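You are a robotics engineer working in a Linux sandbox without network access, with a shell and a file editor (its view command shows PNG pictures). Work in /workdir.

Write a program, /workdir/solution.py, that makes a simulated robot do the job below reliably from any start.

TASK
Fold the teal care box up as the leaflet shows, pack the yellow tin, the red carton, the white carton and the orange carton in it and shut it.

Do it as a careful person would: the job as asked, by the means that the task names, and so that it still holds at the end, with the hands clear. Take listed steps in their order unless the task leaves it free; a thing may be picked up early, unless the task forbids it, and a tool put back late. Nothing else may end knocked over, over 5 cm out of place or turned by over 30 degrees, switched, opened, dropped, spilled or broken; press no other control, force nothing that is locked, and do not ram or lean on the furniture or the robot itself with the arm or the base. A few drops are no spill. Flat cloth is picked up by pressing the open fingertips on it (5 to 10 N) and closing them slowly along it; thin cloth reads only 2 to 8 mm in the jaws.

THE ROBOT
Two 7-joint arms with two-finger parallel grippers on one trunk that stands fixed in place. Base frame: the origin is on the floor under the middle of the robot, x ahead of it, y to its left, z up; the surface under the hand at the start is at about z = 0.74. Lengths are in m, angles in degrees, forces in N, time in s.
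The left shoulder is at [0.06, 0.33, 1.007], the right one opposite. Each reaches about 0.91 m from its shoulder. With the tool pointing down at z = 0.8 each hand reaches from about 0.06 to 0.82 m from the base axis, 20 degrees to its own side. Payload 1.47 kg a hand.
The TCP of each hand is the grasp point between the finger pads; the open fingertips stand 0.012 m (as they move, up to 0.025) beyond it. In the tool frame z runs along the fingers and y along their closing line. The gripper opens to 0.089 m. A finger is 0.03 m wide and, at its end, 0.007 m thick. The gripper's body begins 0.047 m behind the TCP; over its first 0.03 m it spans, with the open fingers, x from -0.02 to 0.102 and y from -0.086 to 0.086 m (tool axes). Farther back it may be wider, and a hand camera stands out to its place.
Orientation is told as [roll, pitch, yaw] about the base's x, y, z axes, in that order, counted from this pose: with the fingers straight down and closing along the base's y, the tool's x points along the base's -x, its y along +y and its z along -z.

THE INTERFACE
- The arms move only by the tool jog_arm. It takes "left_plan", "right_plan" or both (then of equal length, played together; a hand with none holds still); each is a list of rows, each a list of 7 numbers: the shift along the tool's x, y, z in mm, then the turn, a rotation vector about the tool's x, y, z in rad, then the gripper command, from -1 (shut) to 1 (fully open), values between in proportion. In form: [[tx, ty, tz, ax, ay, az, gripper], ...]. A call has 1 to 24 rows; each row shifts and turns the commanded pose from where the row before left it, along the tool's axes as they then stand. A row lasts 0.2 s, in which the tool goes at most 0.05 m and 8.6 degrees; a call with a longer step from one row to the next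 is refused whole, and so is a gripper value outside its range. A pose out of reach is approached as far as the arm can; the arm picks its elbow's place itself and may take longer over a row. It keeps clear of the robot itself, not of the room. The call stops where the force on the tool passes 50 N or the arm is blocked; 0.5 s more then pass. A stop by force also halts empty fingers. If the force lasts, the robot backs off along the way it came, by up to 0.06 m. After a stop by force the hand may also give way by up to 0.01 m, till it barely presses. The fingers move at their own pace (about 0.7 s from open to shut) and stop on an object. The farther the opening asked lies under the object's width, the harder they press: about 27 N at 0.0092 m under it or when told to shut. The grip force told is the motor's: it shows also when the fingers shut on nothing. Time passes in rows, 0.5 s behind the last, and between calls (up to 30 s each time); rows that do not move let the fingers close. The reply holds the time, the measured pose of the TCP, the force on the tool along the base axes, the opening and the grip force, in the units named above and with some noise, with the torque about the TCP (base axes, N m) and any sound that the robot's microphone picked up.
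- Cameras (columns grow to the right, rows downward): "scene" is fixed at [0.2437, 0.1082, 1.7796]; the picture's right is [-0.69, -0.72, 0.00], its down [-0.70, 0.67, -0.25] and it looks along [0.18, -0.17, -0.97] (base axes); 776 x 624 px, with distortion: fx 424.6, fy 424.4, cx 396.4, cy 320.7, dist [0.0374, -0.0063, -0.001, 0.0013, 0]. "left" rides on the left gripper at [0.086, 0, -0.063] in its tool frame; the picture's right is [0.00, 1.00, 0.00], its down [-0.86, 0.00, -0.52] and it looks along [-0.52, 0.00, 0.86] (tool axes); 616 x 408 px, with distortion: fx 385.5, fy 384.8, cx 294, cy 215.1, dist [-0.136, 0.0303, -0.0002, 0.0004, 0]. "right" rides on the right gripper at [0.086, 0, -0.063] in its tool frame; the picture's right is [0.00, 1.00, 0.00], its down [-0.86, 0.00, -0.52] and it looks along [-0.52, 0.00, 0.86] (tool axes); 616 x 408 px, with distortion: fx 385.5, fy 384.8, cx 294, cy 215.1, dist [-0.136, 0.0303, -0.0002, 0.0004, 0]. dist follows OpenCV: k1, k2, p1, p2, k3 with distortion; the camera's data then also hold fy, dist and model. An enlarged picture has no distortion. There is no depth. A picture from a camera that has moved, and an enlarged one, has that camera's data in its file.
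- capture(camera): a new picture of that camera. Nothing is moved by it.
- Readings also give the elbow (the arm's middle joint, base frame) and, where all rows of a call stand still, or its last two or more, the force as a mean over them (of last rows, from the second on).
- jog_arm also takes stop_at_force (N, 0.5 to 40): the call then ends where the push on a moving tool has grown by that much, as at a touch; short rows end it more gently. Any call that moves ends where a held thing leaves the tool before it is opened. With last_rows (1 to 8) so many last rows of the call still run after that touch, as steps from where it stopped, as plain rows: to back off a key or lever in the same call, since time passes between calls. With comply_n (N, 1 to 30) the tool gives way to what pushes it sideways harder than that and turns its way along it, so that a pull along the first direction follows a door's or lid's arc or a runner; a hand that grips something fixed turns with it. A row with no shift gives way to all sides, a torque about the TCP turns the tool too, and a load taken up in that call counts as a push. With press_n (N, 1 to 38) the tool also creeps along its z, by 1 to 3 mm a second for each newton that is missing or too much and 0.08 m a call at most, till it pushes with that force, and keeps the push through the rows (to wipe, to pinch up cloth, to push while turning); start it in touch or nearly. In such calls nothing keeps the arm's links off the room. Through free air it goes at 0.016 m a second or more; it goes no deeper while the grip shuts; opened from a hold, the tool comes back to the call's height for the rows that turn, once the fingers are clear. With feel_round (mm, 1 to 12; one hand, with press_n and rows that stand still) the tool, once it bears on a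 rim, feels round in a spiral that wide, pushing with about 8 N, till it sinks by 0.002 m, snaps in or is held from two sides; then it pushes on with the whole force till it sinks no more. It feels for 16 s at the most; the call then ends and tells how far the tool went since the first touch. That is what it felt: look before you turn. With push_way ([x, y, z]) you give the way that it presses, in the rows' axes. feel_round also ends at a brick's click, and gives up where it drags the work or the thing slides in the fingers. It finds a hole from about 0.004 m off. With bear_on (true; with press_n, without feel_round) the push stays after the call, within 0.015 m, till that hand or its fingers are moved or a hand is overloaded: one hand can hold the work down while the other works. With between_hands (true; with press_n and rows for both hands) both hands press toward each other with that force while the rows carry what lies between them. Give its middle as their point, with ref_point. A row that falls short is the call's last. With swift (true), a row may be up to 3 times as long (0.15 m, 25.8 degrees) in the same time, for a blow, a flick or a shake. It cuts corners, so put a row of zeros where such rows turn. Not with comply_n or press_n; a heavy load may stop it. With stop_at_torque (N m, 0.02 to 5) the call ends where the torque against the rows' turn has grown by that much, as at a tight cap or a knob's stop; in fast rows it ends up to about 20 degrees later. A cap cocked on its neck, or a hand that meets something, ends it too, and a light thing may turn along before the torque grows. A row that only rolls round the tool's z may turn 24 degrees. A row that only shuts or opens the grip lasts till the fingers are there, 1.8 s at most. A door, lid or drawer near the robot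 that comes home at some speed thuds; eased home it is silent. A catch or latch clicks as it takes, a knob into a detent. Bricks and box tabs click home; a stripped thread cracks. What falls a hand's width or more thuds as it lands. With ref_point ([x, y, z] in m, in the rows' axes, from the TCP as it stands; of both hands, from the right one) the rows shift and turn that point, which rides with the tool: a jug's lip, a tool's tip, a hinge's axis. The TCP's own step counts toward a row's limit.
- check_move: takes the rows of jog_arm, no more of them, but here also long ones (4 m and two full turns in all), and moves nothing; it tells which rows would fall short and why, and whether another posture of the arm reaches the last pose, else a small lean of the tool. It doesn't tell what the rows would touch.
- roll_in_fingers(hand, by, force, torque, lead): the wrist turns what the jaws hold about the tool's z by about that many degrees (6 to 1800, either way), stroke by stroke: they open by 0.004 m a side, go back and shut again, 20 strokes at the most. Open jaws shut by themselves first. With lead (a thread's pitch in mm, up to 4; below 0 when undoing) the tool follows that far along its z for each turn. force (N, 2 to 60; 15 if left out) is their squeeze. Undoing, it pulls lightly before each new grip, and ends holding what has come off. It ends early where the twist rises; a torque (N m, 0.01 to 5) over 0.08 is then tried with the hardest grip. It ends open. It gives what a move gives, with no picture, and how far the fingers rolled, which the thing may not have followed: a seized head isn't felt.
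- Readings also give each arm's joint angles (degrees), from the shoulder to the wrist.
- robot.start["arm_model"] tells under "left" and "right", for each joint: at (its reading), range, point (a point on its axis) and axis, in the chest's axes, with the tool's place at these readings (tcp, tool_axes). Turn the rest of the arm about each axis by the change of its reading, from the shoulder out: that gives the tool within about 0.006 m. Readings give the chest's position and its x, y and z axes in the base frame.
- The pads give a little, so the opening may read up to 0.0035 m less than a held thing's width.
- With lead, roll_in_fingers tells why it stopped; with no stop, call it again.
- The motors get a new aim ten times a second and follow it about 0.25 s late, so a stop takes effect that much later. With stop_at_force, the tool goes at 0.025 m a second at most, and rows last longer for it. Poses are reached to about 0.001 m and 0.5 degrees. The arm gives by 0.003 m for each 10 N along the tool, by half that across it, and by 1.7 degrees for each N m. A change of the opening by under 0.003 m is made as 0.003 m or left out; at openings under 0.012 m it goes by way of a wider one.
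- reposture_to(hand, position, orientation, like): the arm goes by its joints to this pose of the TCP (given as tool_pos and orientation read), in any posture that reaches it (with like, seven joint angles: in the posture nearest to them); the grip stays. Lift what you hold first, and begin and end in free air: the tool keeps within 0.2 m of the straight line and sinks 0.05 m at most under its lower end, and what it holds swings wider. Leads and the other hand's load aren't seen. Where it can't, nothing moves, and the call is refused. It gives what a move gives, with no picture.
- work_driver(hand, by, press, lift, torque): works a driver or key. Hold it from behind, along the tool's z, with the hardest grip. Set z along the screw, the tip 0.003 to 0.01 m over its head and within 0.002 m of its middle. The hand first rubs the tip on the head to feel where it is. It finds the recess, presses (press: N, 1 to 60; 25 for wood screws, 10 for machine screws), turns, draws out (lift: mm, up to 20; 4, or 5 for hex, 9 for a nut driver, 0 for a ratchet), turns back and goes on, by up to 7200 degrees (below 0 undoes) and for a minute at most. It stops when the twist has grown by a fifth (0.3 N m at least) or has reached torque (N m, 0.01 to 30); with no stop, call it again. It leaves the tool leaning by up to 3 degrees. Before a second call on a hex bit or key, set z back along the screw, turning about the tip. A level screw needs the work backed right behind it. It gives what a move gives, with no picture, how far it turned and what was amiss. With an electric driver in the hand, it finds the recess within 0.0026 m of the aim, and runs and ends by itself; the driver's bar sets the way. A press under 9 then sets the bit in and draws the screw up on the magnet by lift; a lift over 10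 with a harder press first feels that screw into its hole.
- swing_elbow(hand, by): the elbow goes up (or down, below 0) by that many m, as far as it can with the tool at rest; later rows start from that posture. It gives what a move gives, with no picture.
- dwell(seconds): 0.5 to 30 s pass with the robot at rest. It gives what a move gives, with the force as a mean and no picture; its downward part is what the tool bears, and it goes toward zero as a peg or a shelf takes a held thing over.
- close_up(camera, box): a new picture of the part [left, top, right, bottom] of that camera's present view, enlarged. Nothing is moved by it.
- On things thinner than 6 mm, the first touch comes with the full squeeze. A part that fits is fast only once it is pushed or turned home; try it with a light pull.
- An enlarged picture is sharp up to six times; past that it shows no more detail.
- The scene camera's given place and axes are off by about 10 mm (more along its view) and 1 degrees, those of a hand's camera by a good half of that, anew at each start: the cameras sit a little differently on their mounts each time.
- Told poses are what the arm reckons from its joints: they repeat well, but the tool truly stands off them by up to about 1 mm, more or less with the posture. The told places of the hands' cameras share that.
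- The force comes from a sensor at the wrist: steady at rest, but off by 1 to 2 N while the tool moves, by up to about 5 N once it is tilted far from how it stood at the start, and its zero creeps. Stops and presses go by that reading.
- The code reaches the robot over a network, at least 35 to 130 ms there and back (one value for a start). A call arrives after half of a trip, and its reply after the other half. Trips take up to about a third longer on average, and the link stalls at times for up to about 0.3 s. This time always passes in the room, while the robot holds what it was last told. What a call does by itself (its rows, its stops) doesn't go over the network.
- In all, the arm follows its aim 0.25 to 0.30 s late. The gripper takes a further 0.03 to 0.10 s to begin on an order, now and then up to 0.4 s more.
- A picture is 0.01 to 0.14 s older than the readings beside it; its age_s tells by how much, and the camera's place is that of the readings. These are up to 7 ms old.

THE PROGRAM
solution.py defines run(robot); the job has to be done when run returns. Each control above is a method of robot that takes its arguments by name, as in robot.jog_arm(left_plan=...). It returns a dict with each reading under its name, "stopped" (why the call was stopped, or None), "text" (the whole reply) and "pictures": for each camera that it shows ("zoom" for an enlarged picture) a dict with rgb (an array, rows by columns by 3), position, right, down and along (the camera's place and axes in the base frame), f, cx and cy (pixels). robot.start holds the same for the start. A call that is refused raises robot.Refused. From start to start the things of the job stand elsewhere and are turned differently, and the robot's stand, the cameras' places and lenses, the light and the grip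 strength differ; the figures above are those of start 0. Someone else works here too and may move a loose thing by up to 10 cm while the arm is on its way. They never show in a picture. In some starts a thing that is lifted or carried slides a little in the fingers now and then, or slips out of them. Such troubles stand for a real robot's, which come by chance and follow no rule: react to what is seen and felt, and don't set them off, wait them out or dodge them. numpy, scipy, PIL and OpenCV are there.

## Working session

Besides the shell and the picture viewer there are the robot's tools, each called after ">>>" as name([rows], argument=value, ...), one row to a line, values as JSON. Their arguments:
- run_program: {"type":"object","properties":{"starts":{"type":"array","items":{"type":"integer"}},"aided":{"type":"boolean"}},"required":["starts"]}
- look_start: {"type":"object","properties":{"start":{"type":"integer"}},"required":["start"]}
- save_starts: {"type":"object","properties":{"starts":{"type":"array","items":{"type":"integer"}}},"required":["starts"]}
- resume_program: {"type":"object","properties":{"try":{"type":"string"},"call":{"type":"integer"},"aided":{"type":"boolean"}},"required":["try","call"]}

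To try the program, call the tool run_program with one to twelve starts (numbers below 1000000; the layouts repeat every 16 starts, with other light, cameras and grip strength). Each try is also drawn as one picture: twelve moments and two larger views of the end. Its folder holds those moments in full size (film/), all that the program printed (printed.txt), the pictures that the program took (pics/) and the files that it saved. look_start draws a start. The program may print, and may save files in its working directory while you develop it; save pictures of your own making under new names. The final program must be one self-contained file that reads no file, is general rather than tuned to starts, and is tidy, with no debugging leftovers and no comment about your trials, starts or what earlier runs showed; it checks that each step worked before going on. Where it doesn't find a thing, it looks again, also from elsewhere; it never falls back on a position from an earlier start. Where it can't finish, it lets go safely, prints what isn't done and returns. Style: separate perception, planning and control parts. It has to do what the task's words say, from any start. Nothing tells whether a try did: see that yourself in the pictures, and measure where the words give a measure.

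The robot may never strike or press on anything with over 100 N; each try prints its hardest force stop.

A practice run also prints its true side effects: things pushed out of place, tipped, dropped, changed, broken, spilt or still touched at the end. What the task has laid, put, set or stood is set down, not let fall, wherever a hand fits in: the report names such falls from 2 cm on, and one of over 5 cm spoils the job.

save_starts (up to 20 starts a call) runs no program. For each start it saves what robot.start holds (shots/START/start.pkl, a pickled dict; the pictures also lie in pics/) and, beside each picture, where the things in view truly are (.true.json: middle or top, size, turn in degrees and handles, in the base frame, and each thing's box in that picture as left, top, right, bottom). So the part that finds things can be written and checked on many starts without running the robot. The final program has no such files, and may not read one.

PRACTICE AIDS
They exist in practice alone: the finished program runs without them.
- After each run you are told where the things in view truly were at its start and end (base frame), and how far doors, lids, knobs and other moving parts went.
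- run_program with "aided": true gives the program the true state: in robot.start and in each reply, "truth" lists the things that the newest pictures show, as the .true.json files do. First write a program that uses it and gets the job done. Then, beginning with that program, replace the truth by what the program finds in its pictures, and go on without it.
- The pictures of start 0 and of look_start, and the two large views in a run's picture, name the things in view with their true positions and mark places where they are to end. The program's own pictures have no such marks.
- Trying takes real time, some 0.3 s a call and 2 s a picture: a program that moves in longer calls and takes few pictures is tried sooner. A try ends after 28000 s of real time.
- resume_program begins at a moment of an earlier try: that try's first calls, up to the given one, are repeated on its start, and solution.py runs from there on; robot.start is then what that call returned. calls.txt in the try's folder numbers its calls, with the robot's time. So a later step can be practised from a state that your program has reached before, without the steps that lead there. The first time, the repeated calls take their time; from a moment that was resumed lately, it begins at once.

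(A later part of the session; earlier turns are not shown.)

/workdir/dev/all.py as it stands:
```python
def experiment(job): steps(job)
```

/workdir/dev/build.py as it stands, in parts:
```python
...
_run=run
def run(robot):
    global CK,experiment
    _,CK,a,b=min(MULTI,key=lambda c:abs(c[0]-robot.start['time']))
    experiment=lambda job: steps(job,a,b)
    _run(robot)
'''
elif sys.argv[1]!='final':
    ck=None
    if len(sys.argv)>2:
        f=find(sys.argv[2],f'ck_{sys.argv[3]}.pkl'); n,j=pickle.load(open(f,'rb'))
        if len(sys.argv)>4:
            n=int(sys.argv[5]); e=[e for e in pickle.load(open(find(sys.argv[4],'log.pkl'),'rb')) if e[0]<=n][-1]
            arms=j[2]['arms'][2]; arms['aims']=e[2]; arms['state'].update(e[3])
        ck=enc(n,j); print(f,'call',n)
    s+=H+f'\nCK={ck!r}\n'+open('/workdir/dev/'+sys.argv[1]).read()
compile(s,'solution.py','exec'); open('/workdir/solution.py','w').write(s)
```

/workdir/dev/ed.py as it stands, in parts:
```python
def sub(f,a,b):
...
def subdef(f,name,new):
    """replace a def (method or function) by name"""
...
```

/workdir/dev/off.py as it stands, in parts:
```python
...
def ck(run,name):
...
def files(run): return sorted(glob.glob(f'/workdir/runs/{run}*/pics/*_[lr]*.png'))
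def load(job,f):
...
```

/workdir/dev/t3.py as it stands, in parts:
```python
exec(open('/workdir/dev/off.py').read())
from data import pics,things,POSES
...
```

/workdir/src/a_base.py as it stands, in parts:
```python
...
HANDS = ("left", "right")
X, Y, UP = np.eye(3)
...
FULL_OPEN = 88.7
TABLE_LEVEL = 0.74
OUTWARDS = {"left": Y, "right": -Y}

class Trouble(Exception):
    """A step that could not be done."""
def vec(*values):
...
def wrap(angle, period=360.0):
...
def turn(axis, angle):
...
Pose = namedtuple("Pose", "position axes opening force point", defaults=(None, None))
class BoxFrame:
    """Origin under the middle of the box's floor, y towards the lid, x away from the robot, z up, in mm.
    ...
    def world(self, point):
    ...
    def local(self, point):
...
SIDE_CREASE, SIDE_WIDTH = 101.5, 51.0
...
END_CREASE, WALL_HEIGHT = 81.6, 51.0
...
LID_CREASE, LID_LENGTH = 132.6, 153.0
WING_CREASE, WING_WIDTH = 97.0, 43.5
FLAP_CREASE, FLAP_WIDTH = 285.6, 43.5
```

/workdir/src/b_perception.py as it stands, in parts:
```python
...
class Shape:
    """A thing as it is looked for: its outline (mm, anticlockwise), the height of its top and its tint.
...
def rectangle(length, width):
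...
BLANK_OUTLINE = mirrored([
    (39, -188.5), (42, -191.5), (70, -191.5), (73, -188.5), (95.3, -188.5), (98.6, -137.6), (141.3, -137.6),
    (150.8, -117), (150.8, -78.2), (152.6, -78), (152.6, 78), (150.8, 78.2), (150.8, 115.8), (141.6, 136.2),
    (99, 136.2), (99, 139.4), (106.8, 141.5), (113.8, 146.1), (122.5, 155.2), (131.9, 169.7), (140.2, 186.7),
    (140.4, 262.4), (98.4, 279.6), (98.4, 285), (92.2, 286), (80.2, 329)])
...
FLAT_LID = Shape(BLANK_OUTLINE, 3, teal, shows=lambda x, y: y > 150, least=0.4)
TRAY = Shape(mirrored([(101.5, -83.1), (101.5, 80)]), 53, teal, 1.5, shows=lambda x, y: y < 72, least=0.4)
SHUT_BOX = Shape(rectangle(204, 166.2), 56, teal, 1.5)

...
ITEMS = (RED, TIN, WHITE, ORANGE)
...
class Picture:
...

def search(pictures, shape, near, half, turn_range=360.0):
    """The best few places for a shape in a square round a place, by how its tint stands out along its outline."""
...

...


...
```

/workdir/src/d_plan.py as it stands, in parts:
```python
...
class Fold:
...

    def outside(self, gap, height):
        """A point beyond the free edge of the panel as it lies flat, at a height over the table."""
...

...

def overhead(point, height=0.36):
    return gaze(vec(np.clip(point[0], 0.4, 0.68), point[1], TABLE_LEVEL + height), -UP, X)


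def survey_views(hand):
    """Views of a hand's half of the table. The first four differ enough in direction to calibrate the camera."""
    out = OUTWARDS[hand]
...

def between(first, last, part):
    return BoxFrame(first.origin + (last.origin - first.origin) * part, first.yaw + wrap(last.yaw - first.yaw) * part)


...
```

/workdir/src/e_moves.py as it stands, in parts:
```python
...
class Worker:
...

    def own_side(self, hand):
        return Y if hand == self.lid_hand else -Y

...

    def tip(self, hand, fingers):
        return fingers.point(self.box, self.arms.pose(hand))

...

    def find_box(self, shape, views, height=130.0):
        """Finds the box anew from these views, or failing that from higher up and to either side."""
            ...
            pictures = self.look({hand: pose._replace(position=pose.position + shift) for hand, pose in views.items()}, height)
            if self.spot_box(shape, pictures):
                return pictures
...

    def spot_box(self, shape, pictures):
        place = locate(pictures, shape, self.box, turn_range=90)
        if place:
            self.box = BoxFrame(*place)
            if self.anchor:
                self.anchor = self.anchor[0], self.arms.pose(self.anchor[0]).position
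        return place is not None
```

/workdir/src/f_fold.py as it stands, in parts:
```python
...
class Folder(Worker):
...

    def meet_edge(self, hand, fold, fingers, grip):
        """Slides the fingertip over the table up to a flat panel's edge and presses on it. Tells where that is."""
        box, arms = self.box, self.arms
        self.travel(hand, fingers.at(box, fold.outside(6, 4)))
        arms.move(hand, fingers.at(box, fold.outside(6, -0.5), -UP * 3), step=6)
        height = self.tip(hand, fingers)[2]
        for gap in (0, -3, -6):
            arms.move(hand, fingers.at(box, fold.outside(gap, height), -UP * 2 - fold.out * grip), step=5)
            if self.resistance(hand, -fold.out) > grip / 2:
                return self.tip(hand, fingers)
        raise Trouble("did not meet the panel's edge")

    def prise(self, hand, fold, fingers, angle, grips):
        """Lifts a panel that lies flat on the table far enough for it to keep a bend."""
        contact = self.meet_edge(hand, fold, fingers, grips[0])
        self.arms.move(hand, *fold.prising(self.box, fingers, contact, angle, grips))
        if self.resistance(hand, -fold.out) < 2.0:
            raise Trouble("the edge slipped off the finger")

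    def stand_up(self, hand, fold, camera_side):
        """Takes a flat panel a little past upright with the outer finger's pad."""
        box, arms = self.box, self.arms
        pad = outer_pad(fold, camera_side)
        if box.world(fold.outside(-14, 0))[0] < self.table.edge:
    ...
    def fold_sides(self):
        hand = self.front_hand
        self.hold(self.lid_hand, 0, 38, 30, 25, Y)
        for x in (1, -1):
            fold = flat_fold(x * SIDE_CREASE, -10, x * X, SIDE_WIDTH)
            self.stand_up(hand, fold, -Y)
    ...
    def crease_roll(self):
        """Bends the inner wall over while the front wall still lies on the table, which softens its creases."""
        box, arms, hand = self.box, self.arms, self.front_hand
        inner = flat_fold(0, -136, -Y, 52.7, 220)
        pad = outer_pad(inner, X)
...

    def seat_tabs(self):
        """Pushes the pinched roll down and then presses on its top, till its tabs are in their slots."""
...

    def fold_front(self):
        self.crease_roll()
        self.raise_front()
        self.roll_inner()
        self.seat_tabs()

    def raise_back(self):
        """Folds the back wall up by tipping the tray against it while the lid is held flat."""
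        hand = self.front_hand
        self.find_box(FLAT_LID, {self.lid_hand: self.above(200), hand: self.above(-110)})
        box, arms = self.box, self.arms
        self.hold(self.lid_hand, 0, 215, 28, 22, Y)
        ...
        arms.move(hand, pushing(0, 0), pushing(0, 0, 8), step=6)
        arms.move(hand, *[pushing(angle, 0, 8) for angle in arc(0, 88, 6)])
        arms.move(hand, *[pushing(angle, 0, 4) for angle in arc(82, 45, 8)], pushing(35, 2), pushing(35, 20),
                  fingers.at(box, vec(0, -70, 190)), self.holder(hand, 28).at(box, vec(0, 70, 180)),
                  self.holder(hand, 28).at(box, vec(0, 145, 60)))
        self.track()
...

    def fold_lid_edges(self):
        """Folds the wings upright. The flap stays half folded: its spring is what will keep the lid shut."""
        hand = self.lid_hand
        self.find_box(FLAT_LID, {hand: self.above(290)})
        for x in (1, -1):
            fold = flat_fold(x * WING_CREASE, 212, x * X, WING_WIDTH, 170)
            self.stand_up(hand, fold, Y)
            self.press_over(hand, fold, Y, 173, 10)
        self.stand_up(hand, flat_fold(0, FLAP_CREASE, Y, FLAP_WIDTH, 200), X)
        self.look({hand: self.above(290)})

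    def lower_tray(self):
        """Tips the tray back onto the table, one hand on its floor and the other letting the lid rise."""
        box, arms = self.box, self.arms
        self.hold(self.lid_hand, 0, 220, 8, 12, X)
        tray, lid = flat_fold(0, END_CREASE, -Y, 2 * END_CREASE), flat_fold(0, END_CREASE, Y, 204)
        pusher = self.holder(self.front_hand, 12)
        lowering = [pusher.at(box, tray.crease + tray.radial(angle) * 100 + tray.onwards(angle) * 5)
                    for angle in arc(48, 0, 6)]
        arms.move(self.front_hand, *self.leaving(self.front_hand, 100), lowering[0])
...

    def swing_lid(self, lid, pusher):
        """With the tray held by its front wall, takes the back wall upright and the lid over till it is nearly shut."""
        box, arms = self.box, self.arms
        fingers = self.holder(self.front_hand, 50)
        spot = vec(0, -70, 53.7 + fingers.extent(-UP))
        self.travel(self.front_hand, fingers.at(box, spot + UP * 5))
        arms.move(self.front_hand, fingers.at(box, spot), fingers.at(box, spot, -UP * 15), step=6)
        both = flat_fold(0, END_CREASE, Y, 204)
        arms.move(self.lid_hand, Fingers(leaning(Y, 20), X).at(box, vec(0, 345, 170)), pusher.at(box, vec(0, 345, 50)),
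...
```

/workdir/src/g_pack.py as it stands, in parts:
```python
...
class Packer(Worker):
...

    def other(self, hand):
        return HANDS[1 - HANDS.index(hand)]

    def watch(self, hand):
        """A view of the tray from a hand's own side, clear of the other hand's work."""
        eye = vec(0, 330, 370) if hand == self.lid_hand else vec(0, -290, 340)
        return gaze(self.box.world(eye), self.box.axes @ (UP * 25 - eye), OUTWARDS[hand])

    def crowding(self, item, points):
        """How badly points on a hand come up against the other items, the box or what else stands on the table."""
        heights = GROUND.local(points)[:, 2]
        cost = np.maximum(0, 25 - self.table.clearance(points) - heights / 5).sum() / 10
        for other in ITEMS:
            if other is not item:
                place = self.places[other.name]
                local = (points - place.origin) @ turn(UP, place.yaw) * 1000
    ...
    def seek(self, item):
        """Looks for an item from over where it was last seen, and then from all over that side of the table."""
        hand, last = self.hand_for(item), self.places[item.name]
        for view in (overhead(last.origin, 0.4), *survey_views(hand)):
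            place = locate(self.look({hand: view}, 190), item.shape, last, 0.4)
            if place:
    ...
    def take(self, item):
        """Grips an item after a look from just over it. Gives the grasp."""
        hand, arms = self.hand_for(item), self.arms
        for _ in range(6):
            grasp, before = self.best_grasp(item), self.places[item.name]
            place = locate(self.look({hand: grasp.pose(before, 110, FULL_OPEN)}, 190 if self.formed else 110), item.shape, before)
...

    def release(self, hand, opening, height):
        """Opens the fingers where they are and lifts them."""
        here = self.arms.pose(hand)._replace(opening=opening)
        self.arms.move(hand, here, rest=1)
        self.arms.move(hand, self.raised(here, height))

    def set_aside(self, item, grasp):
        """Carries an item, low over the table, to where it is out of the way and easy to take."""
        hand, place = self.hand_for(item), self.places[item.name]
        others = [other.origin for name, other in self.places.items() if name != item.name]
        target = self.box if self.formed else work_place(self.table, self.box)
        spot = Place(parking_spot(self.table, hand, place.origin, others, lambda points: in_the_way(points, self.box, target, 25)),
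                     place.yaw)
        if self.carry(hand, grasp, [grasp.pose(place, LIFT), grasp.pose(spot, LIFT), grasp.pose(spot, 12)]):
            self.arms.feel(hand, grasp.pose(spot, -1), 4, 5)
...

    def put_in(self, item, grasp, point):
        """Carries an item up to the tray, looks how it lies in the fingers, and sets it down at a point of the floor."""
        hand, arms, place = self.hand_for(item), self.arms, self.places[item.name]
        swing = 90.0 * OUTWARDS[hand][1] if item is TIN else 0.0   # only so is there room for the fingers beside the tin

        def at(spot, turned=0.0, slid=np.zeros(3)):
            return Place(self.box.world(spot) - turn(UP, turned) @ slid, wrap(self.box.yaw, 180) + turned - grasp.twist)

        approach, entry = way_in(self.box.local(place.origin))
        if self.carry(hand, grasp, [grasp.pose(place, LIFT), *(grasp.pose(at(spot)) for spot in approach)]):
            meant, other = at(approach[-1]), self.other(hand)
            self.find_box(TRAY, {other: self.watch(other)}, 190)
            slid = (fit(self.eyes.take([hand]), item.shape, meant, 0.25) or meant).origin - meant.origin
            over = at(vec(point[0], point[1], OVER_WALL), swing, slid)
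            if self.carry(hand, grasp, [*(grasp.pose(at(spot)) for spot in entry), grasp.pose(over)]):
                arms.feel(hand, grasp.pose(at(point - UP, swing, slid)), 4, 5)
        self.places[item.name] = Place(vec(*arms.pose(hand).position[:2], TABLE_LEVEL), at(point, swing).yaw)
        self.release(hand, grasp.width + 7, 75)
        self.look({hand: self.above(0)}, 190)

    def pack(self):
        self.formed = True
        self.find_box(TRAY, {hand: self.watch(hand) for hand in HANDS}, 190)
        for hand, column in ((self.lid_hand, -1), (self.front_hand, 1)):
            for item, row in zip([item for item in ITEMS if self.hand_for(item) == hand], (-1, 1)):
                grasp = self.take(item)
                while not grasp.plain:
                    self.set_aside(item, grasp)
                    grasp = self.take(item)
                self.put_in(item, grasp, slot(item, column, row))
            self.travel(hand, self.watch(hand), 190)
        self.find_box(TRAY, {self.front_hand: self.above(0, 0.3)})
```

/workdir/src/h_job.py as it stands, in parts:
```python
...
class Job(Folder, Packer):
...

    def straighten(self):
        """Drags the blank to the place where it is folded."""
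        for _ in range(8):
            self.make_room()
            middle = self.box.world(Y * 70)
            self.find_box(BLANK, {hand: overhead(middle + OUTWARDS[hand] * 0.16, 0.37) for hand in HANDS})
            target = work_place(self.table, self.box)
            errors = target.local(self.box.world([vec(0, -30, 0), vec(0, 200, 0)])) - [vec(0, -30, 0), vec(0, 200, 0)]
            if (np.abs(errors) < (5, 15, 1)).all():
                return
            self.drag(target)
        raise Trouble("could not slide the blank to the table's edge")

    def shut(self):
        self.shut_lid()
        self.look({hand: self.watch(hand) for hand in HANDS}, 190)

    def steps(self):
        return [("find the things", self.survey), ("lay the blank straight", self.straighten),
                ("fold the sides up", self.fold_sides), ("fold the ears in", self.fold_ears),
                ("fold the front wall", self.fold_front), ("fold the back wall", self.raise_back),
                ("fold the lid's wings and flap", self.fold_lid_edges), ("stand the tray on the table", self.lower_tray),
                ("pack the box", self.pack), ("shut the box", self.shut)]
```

```bash
cd /workdir && cp -r src bak/src_pre_checks && cat > /tmp/e.py <<'E'
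exec(open('/workdir/dev/ed.py').read())
sub('b_','SHUT_BOX = Shape(rectangle(204, 166.2), 56, teal, 1.5)','SHUT_BOX = Shape(rectangle(196, 165), 55, teal, 1.5, least=0.5)')
sub('b_','''def search(pictures''','''def card_shows(pictures, points):
    """Tells if teal card is seen at most of these points, or before them."""
    levels = np.concatenate([level[shows] for level, shows in (picture.tint(teal, points[None]) for picture in pictures)])
    return 2 * (levels > 0.5).sum() > len(levels)


def search(pictures''')
sub('d_','''    def outside(self, gap, height):''','''    def edge(self, angle, length):
        """Points along the middle of the free edge."""
        along = np.outer(np.linspace(-length / 2, length / 2, 15), np.cross(self.out, self.up))
        return self.crease + self.radial(angle) * self.width + along

    def outside(self, gap, height):''')
subdef('d_','overhead','''
def overhead(point, height=0.36):
    """A view down on a point of the table, which lies high enough in the picture to be clear of the fingers."""
    eye = vec(np.clip(point[0], 0.4, 0.68), point[1], TABLE_LEVEL + height)
    return gaze(eye, vec(min(0.0, point[0] - eye[0]) - 0.025, 0, -height), X)
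''')
sub('d_','''def between(first''','''def same_place(first, second, slack):
    """Tells if two frames of the box agree at its floor and at its lid, within so many mm in x and in y."""
    points = np.array([Y * -30, Y * 200])
    return (np.abs(first.local(second.world(points)) - points)[:, :2] < slack).all()


def between(first''')
# worker
sub('e_','''    def own_side(self, hand):''','''    def other(self, hand):
        return HANDS[1 - HANDS.index(hand)]

    def own_side(self, hand):''')
sub('e_','''    def tip(self, hand, fingers):''','''    def release(self, hand, opening, height):
        """Opens the fingers where they are and lifts them."""
        here = self.arms.pose(hand)._replace(opening=opening)
        self.arms.move(hand, here, rest=1)
        self.arms.move(hand, self.raised(here, height))

    def let_go(self, hand):
        """Sets down what the hand holds, and lifts it clear."""
        here = self.arms.pose(hand)
        if here.opening > max(25.0, self.arms.aims[hand].opening + 5):
            self.arms.feel(hand, Pose(here.position - UP * (self.tip_height(here) - 4) / 1000, here.axes, 0.0), 4, 5)
        self.release(hand, min(FULL_OPEN, here.opening + 10), 220)

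    def tip(self, hand, fingers):''')
sub('e_','''    def find_box(self''','''    def watch(self, hand):
        """A view of the box from a hand's own side, clear of the other hand's work."""
        eye = vec(0, 330, 370) if hand == self.lid_hand else vec(0, -290, 340)
        return gaze(self.box.world(eye), self.box.axes @ (UP * 25 - eye), OUTWARDS[hand])

    def park(self, hand):
        """Takes a hand out of the other's way."""
        pose = self.watch(hand) if self.formed else survey_views(hand)[0]
        if np.linalg.norm(pose.position - self.arms.aims[hand].position) > 0.02:
            self.travel(hand, pose, 190)

    def find_box(self''')
subdef('e_','spot_box','''
    def spot_box(self, shape, pictures):
        place = locate(pictures, shape, self.box, turn_range=90)
        if place:
            self.box = BoxFrame(*place)
            if self.anchor:
                self.anchor = self.anchor[0], self.arms.pose(self.anchor[0]).position
        return place is not None

    def tray_moved(self, hand):
        """Has a parked hand look if the tray is still in its place. From there only a clear move can be told."""
        before = self.box
        self.find_box(TRAY, {hand: self.watch(hand)}, 190)
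        if same_place(before, self.box, 10):
            self.box = before
        return self.box is not before

    def short_of(self, pictures, fold, angle, length=90.0):
        """Tells if a panel, seen from its inner side, still reaches out to where its edge would be at that angle."""
        return card_shows(pictures, self.box.world(fold.edge(angle, length)))
''')
# folder
subdef('f_','meet_edge','''
    def meet_edge(self, hand, fold, fingers, grip):
        """Slides the fingertip over the table up to a flat panel's edge and presses on it. Tells where that is."""
        box, arms = self.box, self.arms
        self.travel(hand, fingers.at(box, fold.outside(6, 4)))
        arms.move(hand, fingers.at(box, fold.outside(6, -0.5), -UP * 3), step=6)
        height = self.tip(hand, fingers)[2]
        for gap in (0, -3, -6, -9):
            arms.move(hand, fingers.at(box, fold.outside(gap, height), -UP * 2 - fold.out * grip), step=5)
            if self.resistance(hand, -fold.out) > grip / 2:
                return self.tip(hand, fingers)
        raise Trouble("did not meet the panel's edge")
''')
subdef('f_','prise','''
    def prise(self, hand, fold, fingers, angle, grips):
        """Lifts a panel that lies flat on the table far enough for it to keep a bend."""
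        for _ in range(TRIES):
            contact = self.meet_edge(hand, fold, fingers, grips[0])
            self.arms.move(hand, *fold.prising(self.box, fingers, contact, angle, grips))
            if self.resistance(hand, -fold.out) > 2.0:
                return
            self.track()
        raise Trouble("the panel's edge kept slipping off the finger")
''')
subdef('f_','fold_sides','''
    def fold_upright(self, hand, folds, camera_side, last, press, look):
        """Folds a pair of flat panels up, till the pictures that `look` gives show them upright."""
        flat = low = folds
        for _ in range(TRIES):
            for fold in low:
                if fold in flat:
                    self.stand_up(hand, fold, camera_side)
                self.press_over(hand, fold, camera_side, last, press)
            pictures = look()
            flat, low = ([fold for fold in folds if self.short_of(pictures, fold, angle)] for angle in (45, 68))
            if not low:
                return
        raise Trouble("a panel would not stay upright")

    def fold_sides(self):
        hand = self.front_hand
        sides = [flat_fold(x * SIDE_CREASE, -10, x * X, SIDE_WIDTH) for x in (1, -1)]
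        self.fold_upright(hand, sides, -Y, 167, 18, lambda: self.find_box(FLAT_ENDS, {hand: self.above(-110)}))
''')
subdef('f_','fold_ears','''
    def fold_ear_pair(self, hand, y):
        """Folds in the front or the back ears, till none is seen beside the wall that still lies flat."""
        sides = -1, 1
        for _ in range(TRIES):
            for x in sides:
                self.fold_ear(hand, x, y)
            pictures = self.find_box(FLAT_ENDS, {hand: self.above(150 if y > 0 else -110)})
            sides = [x for x in (-1, 1)
                     if card_shows(pictures, self.box.world(np.linspace((x * 110, y * 110, 0), (x * 110, y * 130, 0), 9)))]
            if not sides:
                return
        raise Trouble("an ear would not fold in")

    def fold_ears(self):
        front, lid = self.front_hand, self.lid_hand
        self.fold_ear_pair(front, -1)
        self.hold(front, 0, -38, 25, 25, -Y)
        self.find_box(FLAT_ENDS, {lid: self.above(150)})
        self.fold_ear_pair(lid, 1)
        self.hold(lid, 0, 55, 28, 28, Y, 80)
        self.find_box(FLAT_ENDS, {front: self.above(-110)})
''')
subdef('f_','seat_tabs','''
    def seat_tabs(self, clicks):
        """Pushes the pinched roll down and then presses on its top, till both tabs have clicked into their slots."""
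        box, arms, hand = self.box, self.arms, self.front_hand
        fingers = Fingers(-UP, X)
        arms.move(hand, fingers.at(box, vec(0, -78.2, 6), -UP * 12), step=4, rest=1)
        here = self.tip(hand, fingers)
        arms.move(hand, fingers.at(box, here), fingers.opened(36).at(box, here), rest=2)
        arms.move(hand, fingers.opened(36).at(box, vec(0, -78.2, 68)), fingers.at(box, vec(0, -77, 68)), rest=2)
        for x in (0, 55, -55):
            self.travel(hand, fingers.at(box, vec(x, -77, 66)), 66)
            arms.move(hand, fingers.at(box, vec(x, -77, 54.5)), fingers.at(box, vec(x, -77, 54.2), -UP * 20), step=4, rest=1)
            arms.move(hand, fingers.at(box, vec(x, -77, 75)))
            if arms.clicks >= clicks + 2:
                break
''')
subdef('f_','fold_front','''
    def fold_front(self):
        clicks = self.arms.clicks
        self.crease_roll()
        self.raise_front()
        self.roll_inner()
        self.seat_tabs(clicks)
        pictures = self.find_box(FLAT_LID, {self.lid_hand: self.above(200), self.front_hand: self.above(-110)})
        if self.arms.clicks == clicks or self.short_of(pictures, flat_fold(0, -END_CREASE, -Y, WALL_HEIGHT), 70):
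            raise Trouble("the front wall's tabs did not catch")
''')
sub('f_','''        hand = self.front_hand
        self.find_box(FLAT_LID, {self.lid_hand: self.above(200), hand: self.above(-110)})
        box, arms = self.box, self.arms
''','''        box, arms, hand = self.box, self.arms, self.front_hand
''')
sub('f_','''for angle in arc(0, 88, 6)])
''','''for angle in arc(0, 88, 6)])
        if self.resistance(hand, -tray.radial(88)) < 2.0:
            raise Trouble("the tray slipped off the fingers")
''')
subdef('f_','fold_lid_edges','''
    def fold_lid_edges(self):
        """Folds the wings upright. The flap stays half folded: its spring is what will keep the lid shut."""
        hand = self.lid_hand

        def look():
            pictures = self.look({hand: self.above(290)})
            self.spot_box(BARE_FLAP, pictures)
            return pictures

        self.find_box(FLAT_LID, {hand: self.above(290)})
        self.fold_upright(hand, [flat_fold(x * WING_CREASE, 212, x * X, WING_WIDTH, 170) for x in (1, -1)], Y, 173, 10, look)
        flap = flat_fold(0, FLAP_CREASE, Y, FLAP_WIDTH, 200)
        for _ in range(TRIES):
            self.stand_up(hand, flap, X)
            if not self.short_of(self.look({hand: self.above(290)}), flap, 30):
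                return
        raise Trouble("the lid's flap would not fold")
''')
sub('b_','''TRAY = Shape(''','''BARE_FLAP = Shape(BLANK_OUTLINE, 3, teal, shows=lambda x, y: y > 287, least=0.8)
TRAY = Shape(''')
sub('f_','''        """With the tray held by its front wall, takes the back wall upright and the lid over till it is nearly shut."""
        box, arms = self.box, self.arms
        fingers = self.holder(self.front_hand, 50)
        spot = vec(0, -70, 53.7 + fingers.extent(-UP))
        self.travel(self.front_hand, fingers.at(box, spot + UP * 5))
        arms.move(self.front_hand, fingers.at(box, spot), fingers.at(box, spot, -UP * 15), step=6)
''','''        """Takes the back wall upright and the lid over till it is nearly shut."""
        box, arms = self.box, self.arms
''')
sub('f_','''    def swing_lid(self''','''    def hold_tray(self):
        """Holds the tray by the top of its front wall."""
        hand, fingers = self.front_hand, self.holder(self.front_hand, 50)
        spot = vec(0, -70, 53.7 + fingers.extent(-UP))
        self.park(self.lid_hand)
        for _ in range(TRIES):
            self.travel(hand, fingers.at(self.box, spot + UP * 5))
            self.arms.move(hand, fingers.at(self.box, spot), fingers.at(self.box, spot, -UP * 15), step=6)
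            if not self.tray_moved(self.lid_hand) and self.resistance(hand, -UP) > 6:
                return
            self.find_box(TRAY, {hand: self.above(-60)}, 190)
        raise Trouble("could not hold the tray")

    def swing_lid(self''')
sub('a_','''OUTWARDS =''','''TRIES = 3
OUTWARDS =''')
# packer
subdef('g_','other',''); subdef('g_','watch',''); subdef('g_','release','')
sub('g_','''        hand, last = self.hand_for(item), self.places[item.name]
''','''        hand, last = self.hand_for(item), self.places[item.name]
        self.park(self.other(hand))
''')
sub('g_','''        hand, arms = self.hand_for(item), self.arms
        for _ in range(6):''','''        hand, arms = self.hand_for(item), self.arms
        self.park(self.other(hand))
        for _ in range(6):''')
subdef('g_','set_aside','''
    def set_down(self, item, grasp, path, place, opening):
        """Carries an item along a path, lowers it to a place and lets go. If it meets something high up, it is kept."""
        hand, arms = self.hand_for(item), self.arms
        if self.carry(hand, grasp, path):
            arms.feel(hand, grasp.pose(place, -1), 4, 5)
            if self.holds(hand, grasp) and arms.pose(hand).position[2] > grasp.pose(place, 16).position[2]:
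                return False
        self.places[item.name] = Place(vec(*arms.pose(hand).position[:2], TABLE_LEVEL), place.yaw)
        self.release(hand, opening, 75)
        return True

    def set_aside(self, item, grasp):
        """Carries an item, low over the table, to where it is out of the way and easy to take."""
        hand, place = self.hand_for(item), self.places[item.name]
        others = [other.origin for name, other in self.places.items() if name != item.name]
        target = self.box if self.formed else work_place(self.table, self.box)
        spot = Place(parking_spot(self.table, hand, place.origin, others, lambda points: in_the_way(points, self.box, target, 25)),
                     place.yaw)
        self.set_down(item, grasp, [grasp.pose(place, LIFT), grasp.pose(spot, LIFT), grasp.pose(spot, 12)], spot, grasp.opening)
        self.seek(item)
''')
subdef('g_','put_in','''
    def put_in(self, item, grasp, point):
        """Carries an item up to the tray, looks how it lies in the fingers, and sets it down at a point of the floor.

        If something is in its way there, it is taken back to where it lay.
        """
        hand, place = self.hand_for(item), self.places[item.name]
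        swing = 90.0 * OUTWARDS[hand][1] if item is TIN else 0.0   # only so is there room for the fingers beside the tin

        def at(spot, turned=0.0, slid=np.zeros(3)):
            return Place(self.box.world(spot) - turn(UP, turned) @ slid, wrap(self.box.yaw, 180) + turned - grasp.twist)

        approach, entry = way_in(self.box.local(place.origin))
        way = [grasp.pose(place, LIFT), *(grasp.pose(at(spot)) for spot in approach)]
        if not self.carry(hand, grasp, way):
            self.lose_hold(item, grasp.opening, place.yaw)
            return
        meant = at(approach[-1])
        self.tray_moved(self.other(hand))
        slid = (fit(self.eyes.take([hand]), item.shape, meant, 0.25) or meant).origin - meant.origin
        over = [*(grasp.pose(at(spot)) for spot in entry), grasp.pose(at(vec(*point[:2], OVER_WALL), swing, slid))]
        if not self.set_down(item, grasp, over, at(point, swing, slid), grasp.width + 7):
            self.set_down(item, grasp, [*reversed(way + over), grasp.pose(place, 12)], place, grasp.opening)

    def inspect(self, hand):
        """Looks into the tray from above, and finds anew the items that are thought to be in it."""
        inside = [item for item in ITEMS if in_tray(self.box.local(self.places[item.name].origin))]
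        self.park(self.other(hand))
        pictures = self.find_box(TRAY, {hand: self.above(0)}, 190)
        for item in inside:
            place = locate(pictures, item.shape, self.places[item.name])
            if place:
                self.places[item.name] = place
            else:
                self.seek(item)

    def lies_at(self, item, point, slack):
        """Tells if an item lies within the tray's walls, and within so many mm or degrees of its place there."""
        place = self.places[item.name]
        return (in_tray(self.box.local(laid(item.shape.points * 0.9, place))).all()
                and np.abs(self.box.local(place.origin) - point)[:2].max() < slack
                and abs(wrap(place.yaw - self.box.yaw, item.shape.period)) < slack)
''')
sub('g_','''    def set_down(self''','''    def lose_hold(self, item, opening, yaw):
        """Lifts the hand off an item, which is then thought to lie under it."""
        hand = self.hand_for(item)
        self.places[item.name] = Place(vec(*self.arms.pose(hand).position[:2], TABLE_LEVEL), yaw)
        self.release(hand, opening, 75)

    def set_down(self''')
sub('g_','''        self.places[item.name] = Place(vec(*arms.pose(hand).position[:2], TABLE_LEVEL), place.yaw)
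        self.release(hand, opening, 75)
        return True''','''        self.lose_hold(item, opening, place.yaw)
        return True''')
subdef('g_','pack','''
    def pack(self):
        """Each hand fills one column of the tray. An item that has to be put in again is judged less strictly."""
        self.formed = True
        slots = {item: slot(item, column, row) for hand, column in ((self.lid_hand, -1), (self.front_hand, 1))
                 for item, row in zip([item for item in ITEMS if self.hand_for(item) == hand], (-1, 1))}
        tries, hand = dict.fromkeys(ITEMS, 0), self.lid_hand
        while True:
            self.inspect(hand)
            item = next((item for item, point in slots.items() if not self.lies_at(item, point, 12 * max(1, tries[item]))), None)
            if item is None:
                return
            if tries[item] > 2 * TRIES:
                raise Trouble("could not get the %s into the box" % item.name)
            hand, grasp = self.hand_for(item), self.take(item)
            tries[item] += 1
            if grasp.plain:
                self.put_in(item, grasp, slots[item])
            else:
                self.set_aside(item, grasp)
''')
subdef('h_','straighten','''
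    def straighten(self):
        """Drags the blank to the place where it is folded, and holds it down there."""
        for attempt in range(10):
            self.make_room()
            middle = self.box.world(Y * 70)
            self.find_box(BLANK, {hand: overhead(middle + OUTWARDS[hand] * 0.16, 0.37) for hand in HANDS})
            target, slack = work_place(self.table, self.box), vec(max(5, attempt), 15)
            if not same_place(target, self.box, slack):
                self.drag(target)
                continue
            self.hold(self.lid_hand, 0, 38, 30, 25, Y)
            self.find_box(FLAT_ENDS, {self.front_hand: self.above(-110)})
            if same_place(target, self.box, slack + 6):
                return
        raise Trouble("could not slide the blank to the table's edge")
''')
subdef('h_','shut','''
    def is_shut(self):
        """Looks from both ends: the lid has to cover the tray and must not stand up over the front wall."""
        pictures = self.look({hand: self.watch(hand) for hand in (self.lid_hand, self.front_hand)}, 220)
        self.spot_box(SHUT_BOX, pictures)
        lid = Fold(vec(0, END_CREASE, 54), Y, UP, LID_LENGTH, 0)
        return (card_shows(pictures, self.box.world(lid.edge(180, 120) + Y * 25))
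                and not card_shows(pictures[:1], self.box.world(lid.edge(174, 120)))
                and not any(locate(pictures, item.shape, self.places[item.name], 0.05) for item in ITEMS))

    def shut(self):
        for _ in range(TRIES):
            self.hold_tray()
            self.shut_lid()
            if self.is_shut():
                return
            self.find_box(TRAY, {self.front_hand: self.watch(self.front_hand)}, 220)
        raise Trouble("the lid would not stay shut")
''')
s=open('/workdir/src/h_job.py').read()
s+='''

def run(robot):
    job = Job(robot)
    steps = job.steps()
    try:
        while steps:
            steps[0][1]()
            steps.pop(0)
        print("The box is folded, packed and shut.")
    except (Trouble, robot.Refused) as trouble:
        print("Stopped: %s. Not done: %s." % (trouble, "; ".join(name for name, _ in steps)))
        for hand in HANDS:
            try:
                job.let_go(hand)
            except (Trouble, robot.Refused):
                print("Could not lift the %s hand clear." % hand)
'''
open('/workdir/src/h_job.py','w').write(s)
import re
f='/workdir/src/g_pack.py'; s=open(f).read(); s=re.sub(r'\n\n\n+    def','\n\n    def',s); open(f,'w').write(s)
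E
python3 /tmp/e.py && python3 dev/build.py all.py && cat > /tmp/t.py <<'E'
exec(open('/workdir/dev/off.py').read())
for run,idx in (('068',[319,320]),('069',[312,313])):
    job=ck(run,'s10'); F={int(f.split('/')[-1][:3]):f for f in files(run)}; P=[load(job,F[i]) for i in idx]
    b=locate(P,SHUT_BOX,job.box); print(run,job.box.local(b.origin),wrap(b.yaw-job.box.yaw))
    job.look=lambda *a,**k:P
    lid = Fold(vec(0, END_CREASE, 54), Y, UP, LID_LENGTH, 0)
    print(job.is_shut(),[a for a in range(165,181) if card_shows(P[:1], job.box.world(lid.edge(a, 120)))])
job=ck('068','s7'); F={int(f.split('/')[-1][:3]):f for f in files('068')}
p=load(job,F[178]); b=fit([p],BARE_FLAP,job.box); print(b and job.box.local(b.origin),b and b.yaw-job.box.yaw, len(BARE_FLAP.points))
job=ck('067_start25','s4')
for i,y in((124,-1),(166,1)):
    p=load(job,F[i]); print([[int(card_shows([p],job.box.world(np.linspace((x*r,y*110,0),(x*r,y*130,0),9)))) for r in range(96,120,2)] for x in(-1,1)])
E
python3 /tmp/t.py
```

```text
068 [ 1.01 -0.62  0.  ] -0.3396365063727842
True [178, 179, 180]
069 [ 0.45 -0.48  0.  ] 0.05358880355538531
True [177, 178, 179, 180]
[-0.04  0.04  0.  ] 0.07055513131755647 40
[[1, 1, 1, 1, 1, 0, 0, 0, 0, 0, 0, 0], [1, 1, 1, 1, 0, 0, 0, 0, 0, 0, 0, 0]]
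[[1, 1, 1, 1, 0, 0, 0, 0, 0, 0, 0, 0], [1, 1, 1, 1, 0, 0, 0, 0, 0, 0, 0, 0]]
```

>>> run_program(starts=[32,33,40,42], aided=true)

```text
start 32: the program ran to its end; ended at 519 s after 300 calls; force stops 0; side effects: none; picture: runs/070_start32/film.png
truly, at the start (base frame, m): teal care box middle [0.568, 0.122, 0.741], turned 160.0 degrees; yellow tin middle [0.351, 0.174, 0.75], turned -166.0 degrees; teal care box inside top [0.567, 0.12, 0.743], turned 160.0 degrees; red carton middle [0.415, 0.313, 0.75], turned -92.0 degrees; white carton middle [0.584, -0.296, 0.749], turned 168.0 degrees; orange carton middle [0.397, -0.336, 0.75], turned -147.0 degrees; teal care box lid flap middle [0.466, -0.168, 0.741], turned to 0.0 degrees (shut 90.0, open 0.0); teal care box lid middle [0.498, -0.076, 0.741], turned to 0.0 degrees (shut 90.0, open 0.0); teal care box right lid wing middle [0.387, -0.04, 0.741], turned to 0.0 degrees (shut 90.0, open 0.0); teal care box right side middle [0.448, 0.164, 0.741], turned to 0.0 degrees (shut 90.0, open 0.0); teal care box right front ear middle [0.484, 0.265, 0.741], turned to -0.0 degrees (shut 90.0, open 0.0); teal care box left lid wing middle [0.607, -0.118, 0.741], turned to 0.0 degrees (shut 90.0, open 0.0); teal care box back wall middle [0.532, 0.02, 0.741], turned to -0.0 degrees (shut 90.0, open 0.0); teal care box right back ear middle [0.413, 0.063, 0.741], turned to 0.0 degrees (shut 90.0, open 0.0); teal care box front wall middle [0.604, 0.223, 0.741], turned to -0.0 degrees (shut 90.0, open 0.0); teal care box wall top middle [0.613, 0.25, 0.741], turned to -0.0 degrees (shut 90.0, open 0.0)
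truly, at the end (base frame, m): teal care box wall top middle [0.424, 0.156, 0.792], turned to 92.6 degrees (shut 90.0, open 0.0); teal care box front wall middle [0.424, 0.159, 0.767], turned to 89.5 degrees (shut 90.0, open 0.0); teal care box inner wall middle [0.424, 0.152, 0.767], turned to 87.9 degrees (shut 90.0, open 0.0); teal care box lid flap middle [0.424, 0.148, 0.769], turned to 85.1 degrees (shut 90.0, open 0.0); teal care box lid middle [0.423, 0.07, 0.791], turned to 93.3 degrees (shut 90.0, open 0.0); teal care box back wall middle [0.421, -0.005, 0.767], turned to 87.6 degrees (shut 90.0, open 0.0); teal care box right lid wing middle [0.326, 0.075, 0.772], turned to 90.6 degrees (shut 90.0, open 0.0); teal care box left lid wing middle [0.519, 0.072, 0.772], turned to 90.9 degrees (shut 90.0, open 0.0); teal care box right side middle [0.321, 0.079, 0.767], turned to 89.8 degrees (shut 90.0, open 0.0); teal care box left side middle [0.524, 0.076, 0.767], turned to 89.7 degrees (shut 90.0, open 0.0)
truly, parts that move: teal care box lid flap turns from 90 (shut) to 0 (open) degrees: 0 at the start, -0.1 to 105.8 on the way, 85.1 at the end; teal care box lid turns from 90 (shut) to 0 (open) degrees: 0 at the start, -0.7 to 93.3 on the way, 93.3 at the end; teal care box right lid wing turns from 90 (shut) to 0 (open) degrees: 0 at the start, 0 to 172 on the way, 90.6 at the end; teal care box right side turns from 90 (shut) to 0 (open) degrees: 0 at the start, 0 to 161.6 on the way, 89.8 at the end; teal care box right front ear turns from 90 (shut) to 0 (open) degrees: -0 at the start, -78.9 to 146.5 on the way, 89.6 at the end; teal care box left lid wing turns from 90 (shut) to 0 (open) degrees: 0 at the start, 0 to 172 on the way, 90.9 at the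 end; teal care box back wall turns from 90 (shut) to 0 (open) degrees: -0 at the start, -0 to 90.5 on the way, 87.6 at the end; teal care box right back ear turns from 90 (shut) to 0 (open) degrees: 0 at the start, -78.8 to 172 on the way, 89.5 at the end

start 33: the program ran to its end; ended at 488 s after 271 calls; force stops 0; side effects: none; picture: runs/070_start33/film.png
truly, at the start (base frame, m): teal care box middle [0.548, -0.113, 0.741], turned -5.0 degrees; yellow tin middle [0.773, 0.156, 0.75], turned -69.0 degrees; teal care box inside top [0.549, -0.111, 0.743], turned -5.0 degrees; red carton middle [0.608, 0.465, 0.75], turned 175.0 degrees; white carton middle [0.538, -0.45, 0.749], turned -173.0 degrees; orange carton middle [0.707, -0.317, 0.75], turned 4.0 degrees; teal care box left lid wing middle [0.451, 0.109, 0.741], turned to 0.0 degrees (shut 90.0, open 0.0); teal care box left front ear middle [0.413, -0.209, 0.741], turned to -0.0 degrees (shut 90.0, open 0.0); teal care box lid middle [0.566, 0.096, 0.741], turned to 0.0 degrees (shut 90.0, open 0.0); teal care box lid flap middle [0.575, 0.193, 0.741], turned to 0.0 degrees (shut 90.0, open 0.0); teal care box left back ear middle [0.431, 0.005, 0.741], turned to 0.0 degrees (shut 90.0, open 0.0); teal care box left side middle [0.422, -0.102, 0.741], turned to 0.0 degrees (shut 90.0, open 0.0); teal care box front wall middle [0.539, -0.22, 0.741], turned to -0.0 degrees (shut 90.0, open 0.0); teal care box wall top middle [0.537, -0.248, 0.741], turned to -0.0 degrees (shut 90.0, open 0.0); teal care box inner wall middle [0.534, -0.277, 0.741], turned to -0.0 degrees (shut 90.0, open 0.0); teal care box back wall middle [0.558, -0.006, 0.741], turned to -0.0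 degrees (shut 90.0, open 0.0)
truly, at the end (base frame, m): teal care box wall top middle [0.515, -0.175, 0.793], turned to 85.2 degrees (shut 90.0, open 0.0); teal care box front wall middle [0.515, -0.179, 0.767], turned to 89.4 degrees (shut 90.0, open 0.0); teal care box inner wall middle [0.515, -0.171, 0.768], turned to 94.0 degrees (shut 90.0, open 0.0); teal care box lid flap middle [0.515, -0.167, 0.768], turned to 86.2 degrees (shut 90.0, open 0.0); teal care box lid middle [0.516, -0.09, 0.791], turned to 93.5 degrees (shut 90.0, open 0.0); teal care box back wall middle [0.517, -0.014, 0.767], turned to 87.6 degrees (shut 90.0, open 0.0); teal care box right lid wing middle [0.613, -0.094, 0.771], turned to 91.6 degrees (shut 90.0, open 0.0); teal care box left lid wing middle [0.419, -0.091, 0.771], turned to 90.8 degrees (shut 90.0, open 0.0); teal care box right side middle [0.618, -0.098, 0.767], turned to 89.4 degrees (shut 90.0, open 0.0); teal care box left side middle [0.414, -0.095, 0.767], turned to 89.4 degrees (shut 90.0, open 0.0)
truly, parts that move: teal care box left lid wing turns from 90 (shut) to 0 (open) degrees: 0 at the start, 0 to 172 on the way, 90.8 at the end; teal care box left front ear turns from 90 (shut) to 0 (open) degrees: -0 at the start, -78.7 to 148.1 on the way, 89.6 at the end; teal care box lid turns from 90 (shut) to 0 (open) degrees: 0 at the start, -0.7 to 93.5 on the way, 93.5 at the end; teal care box lid flap turns from 90 (shut) to 0 (open) degrees: 0 at the start, 0 to 103.1 on the way, 86.2 at the end; teal care box left back ear turns from 90 (shut) to 0 (open) degrees: 0 at the start, -78.6 to 172 on the way, 89.6 at the end; teal care box left side turns from 90 (shut) to 0 (open) degrees: 0 at the start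, 0 to 161.3 on the way, 89.4 at the end; teal care box front wall turns from 90 (shut) to 0 (open) degrees: -0 at the start, -0 to 90.5 on the way, 89.4 at the end; teal care box wall top turns from 90 (shut) to 0 (open) degrees: -0 at the start, -0.1 to 114.7 on the way, 85.2 at the end

start 40: the program ran to its end; ended at 568 s after 326 calls; force stops 0; side effects: none; picture: runs/070_start40/film.png
truly, at the start (base frame, m): teal care box middle [0.653, -0.052, 0.741], turned 37.0 degrees; yellow tin middle [0.666, 0.373, 0.75], turned -1.0 degrees; teal care box inside top [0.652, -0.05, 0.743], turned 37.0 degrees; red carton middle [0.699, 0.24, 0.75], turned -119.0 degrees; white carton middle [0.593, -0.441, 0.749], turned 72.0 degrees; orange carton middle [0.7, -0.377, 0.75], turned 34.0 degrees; teal care box lid flap middle [0.469, 0.194, 0.741], turned to 0.0 degrees (shut 90.0, open 0.0); teal care box left lid wing middle [0.432, 0.049, 0.741], turned to 0.0 degrees (shut 90.0, open 0.0); teal care box lid middle [0.528, 0.116, 0.741], turned to 0.0 degrees (shut 90.0, open 0.0); teal care box back wall middle [0.588, 0.034, 0.741], turned to -0.0 degrees (shut 90.0, open 0.0); teal care box left back ear middle [0.487, -0.042, 0.741], turned to 0.0 degrees (shut 90.0, open 0.0); teal care box right lid wing middle [0.619, 0.188, 0.741], turned to 0.0 degrees (shut 90.0, open 0.0); teal care box right back ear middle [0.691, 0.11, 0.741], turned to 0.0 degrees (shut 90.0, open 0.0); teal care box left side middle [0.551, -0.128, 0.741], turned to 0.0 degrees (shut 90.0, open 0.0); teal care box right side middle [0.755, 0.024, 0.741], turned to 0.0 degrees (shut 90.0, open 0.0)
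truly, at the end (base frame, m): teal care box inside top [0.579, -0.082, 0.743], turned 11.0 degrees; teal care box wall top middle [0.593, -0.161, 0.793], turned to 86.3 degrees (shut 90.0, open 0.0); teal care box front wall middle [0.594, -0.165, 0.767], turned to 89.5 degrees (shut 90.0, open 0.0); teal care box inner wall middle [0.593, -0.158, 0.768], turned to 93.3 degrees (shut 90.0, open 0.0); teal care box lid flap middle [0.592, -0.153, 0.766], turned to 84.8 degrees (shut 90.0, open 0.0); teal care box lid middle [0.578, -0.077, 0.79], turned to 94.5 degrees (shut 90.0, open 0.0); teal care box back wall middle [0.564, -0.003, 0.767], turned to 87.7 degrees (shut 90.0, open 0.0); teal care box right lid wing middle [0.673, -0.062, 0.77], turned to 91.2 degrees (shut 90.0, open 0.0); teal care box right side middle [0.679, -0.065, 0.767], turned to 89.6 degrees (shut 90.0, open 0.0); teal care box left lid wing middle [0.483, -0.097, 0.77], turned to 89.9 degrees (shut 90.0, open 0.0); teal care box left side middle [0.479, -0.103, 0.767], turned to 89.6 degrees (shut 90.0, open 0.0)
truly, parts that move: teal care box lid flap turns from 90 (shut) to 0 (open) degrees: 0 at the start, -0.1 to 104.3 on the way, 84.8 at the end; teal care box left lid wing turns from 90 (shut) to 0 (open) degrees: 0 at the start, 0 to 172 on the way, 89.9 at the end; teal care box lid turns from 90 (shut) to 0 (open) degrees: 0 at the start, -1.7 to 94.5 on the way, 94.5 at the end; teal care box back wall turns from 90 (shut) to 0 (open) degrees: -0 at the start, -0.2 to 90.5 on the way, 87.7 at the end; teal care box left back ear turns from 90 (shut) to 0 (open) degrees: 0 at the start, -78.9 to 172 on the way, 89.6 at the end; teal care box right lid wing turns from 90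 (shut) to 0 (open) degrees: 0 at the start, 0 to 172 on the way, 91.2 at the end; teal care box right back ear turns from 90 (shut) to 0 (open) degrees: 0 at the start, -76.5 to 172 on the way, 89.6 at the end; teal care box left side turns from 90 (shut) to 0 (open) degrees: 0 at the start, 0 to 161.5 on the way, 89.6 at the end

start 42: the program ran to its end; ended at 549 s after 303 calls; force stops 0; side effects: none; picture: runs/070_start42/film.png
truly, at the start (base frame, m): teal care box middle [0.603, -0.061, 0.741], turned 171.0 degrees; yellow tin middle [0.556, 0.444, 0.75], turned 11.0 degrees; teal care box inside top [0.603, -0.063, 0.743], turned 171.0 degrees; red carton middle [0.474, 0.245, 0.75], turned 72.0 degrees; white carton middle [0.506, -0.471, 0.749], turned 25.0 degrees; orange carton middle [0.806, -0.457, 0.75], turned 152.0 degrees; teal care box right lid wing middle [0.453, -0.251, 0.741], turned to 0.0 degrees (shut 90.0, open 0.0); teal care box right front ear middle [0.496, 0.066, 0.741], turned to -0.0 degrees (shut 90.0, open 0.0); teal care box right back ear middle [0.46, -0.145, 0.741], turned to 0.0 degrees (shut 90.0, open 0.0); teal care box lid middle [0.569, -0.267, 0.741], turned to 0.0 degrees (shut 90.0, open 0.0); teal care box right side middle [0.478, -0.04, 0.741], turned to 0.0 degrees (shut 90.0, open 0.0); teal care box back wall middle [0.586, -0.167, 0.741], turned to -0.0 degrees (shut 90.0, open 0.0); teal care box inner wall middle [0.63, 0.101, 0.741], turned to -0.0 degrees (shut 90.0, open 0.0); teal care box wall top middle [0.626, 0.073, 0.741], turned to -0.0 degrees (shut 90.0, open 0.0); teal care box lid flap middle [0.553, -0.364, 0.741], turned to 0.0 degrees (shut 90.0, open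 0.0); teal care box front wall middle [0.621, 0.045, 0.741], turned to -0.0 degrees (shut 90.0, open 0.0)
truly, at the end (base frame, m): teal care box middle [0.519, 0.097, 0.741], turned 180.0 degrees; teal care box wall top middle [0.52, 0.175, 0.793], turned to 90.2 degrees (shut 90.0, open 0.0); teal care box front wall middle [0.52, 0.179, 0.767], turned to 89.5 degrees (shut 90.0, open 0.0); teal care box inner wall middle [0.52, 0.172, 0.767], turned to 90.3 degrees (shut 90.0, open 0.0); teal care box lid flap middle [0.52, 0.168, 0.769], turned to 84.9 degrees (shut 90.0, open 0.0); teal care box lid middle [0.519, 0.09, 0.791], turned to 93.5 degrees (shut 90.0, open 0.0); teal care box back wall middle [0.519, 0.014, 0.767], turned to 87.6 degrees (shut 90.0, open 0.0); teal care box right lid wing middle [0.423, 0.093, 0.771], turned to 90.8 degrees (shut 90.0, open 0.0); teal care box left lid wing middle [0.616, 0.092, 0.771], turned to 92.0 degrees (shut 90.0, open 0.0); teal care box right side middle [0.418, 0.097, 0.767], turned to 89.9 degrees (shut 90.0, open 0.0); teal care box left side middle [0.621, 0.097, 0.767], turned to 89.8 degrees (shut 90.0, open 0.0)
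truly, parts that move: teal care box right lid wing turns from 90 (shut) to 0 (open) degrees: 0 at the start, 0 to 172 on the way, 90.8 at the end; teal care box right front ear turns from 90 (shut) to 0 (open) degrees: -0 at the start, -78.8 to 148.6 on the way, 89.6 at the end; teal care box right back ear turns from 90 (shut) to 0 (open) degrees: 0 at the start, -78.8 to 172 on the way, 89.5 at the end; teal care box lid turns from 90 (shut) to 0 (open) degrees: 0 at the start, -0.8 to 93.5 on the way, 93.5 at the end; teal care box right side turns from 90 (shut) to 0 (open) degrees: 0 at the start, 0 to 161.6 on the way, 89.9 at the end; teal care box back wall turns from 90 (shut) to 0 (open) degrees: -0 at the start, -0 to 90.5 on the way, 87.6 at the end; teal care box inner wall turns from 90 (shut) to 0 (open) degrees: -0 at the start, -0.2 to 109.6 on the way, 90.3 at the end; teal care box wall top turns from 90 (shut) to 0 (open) degrees: -0 at the start, -0.1 to 116.7 on the way, 90.2 at the end
```

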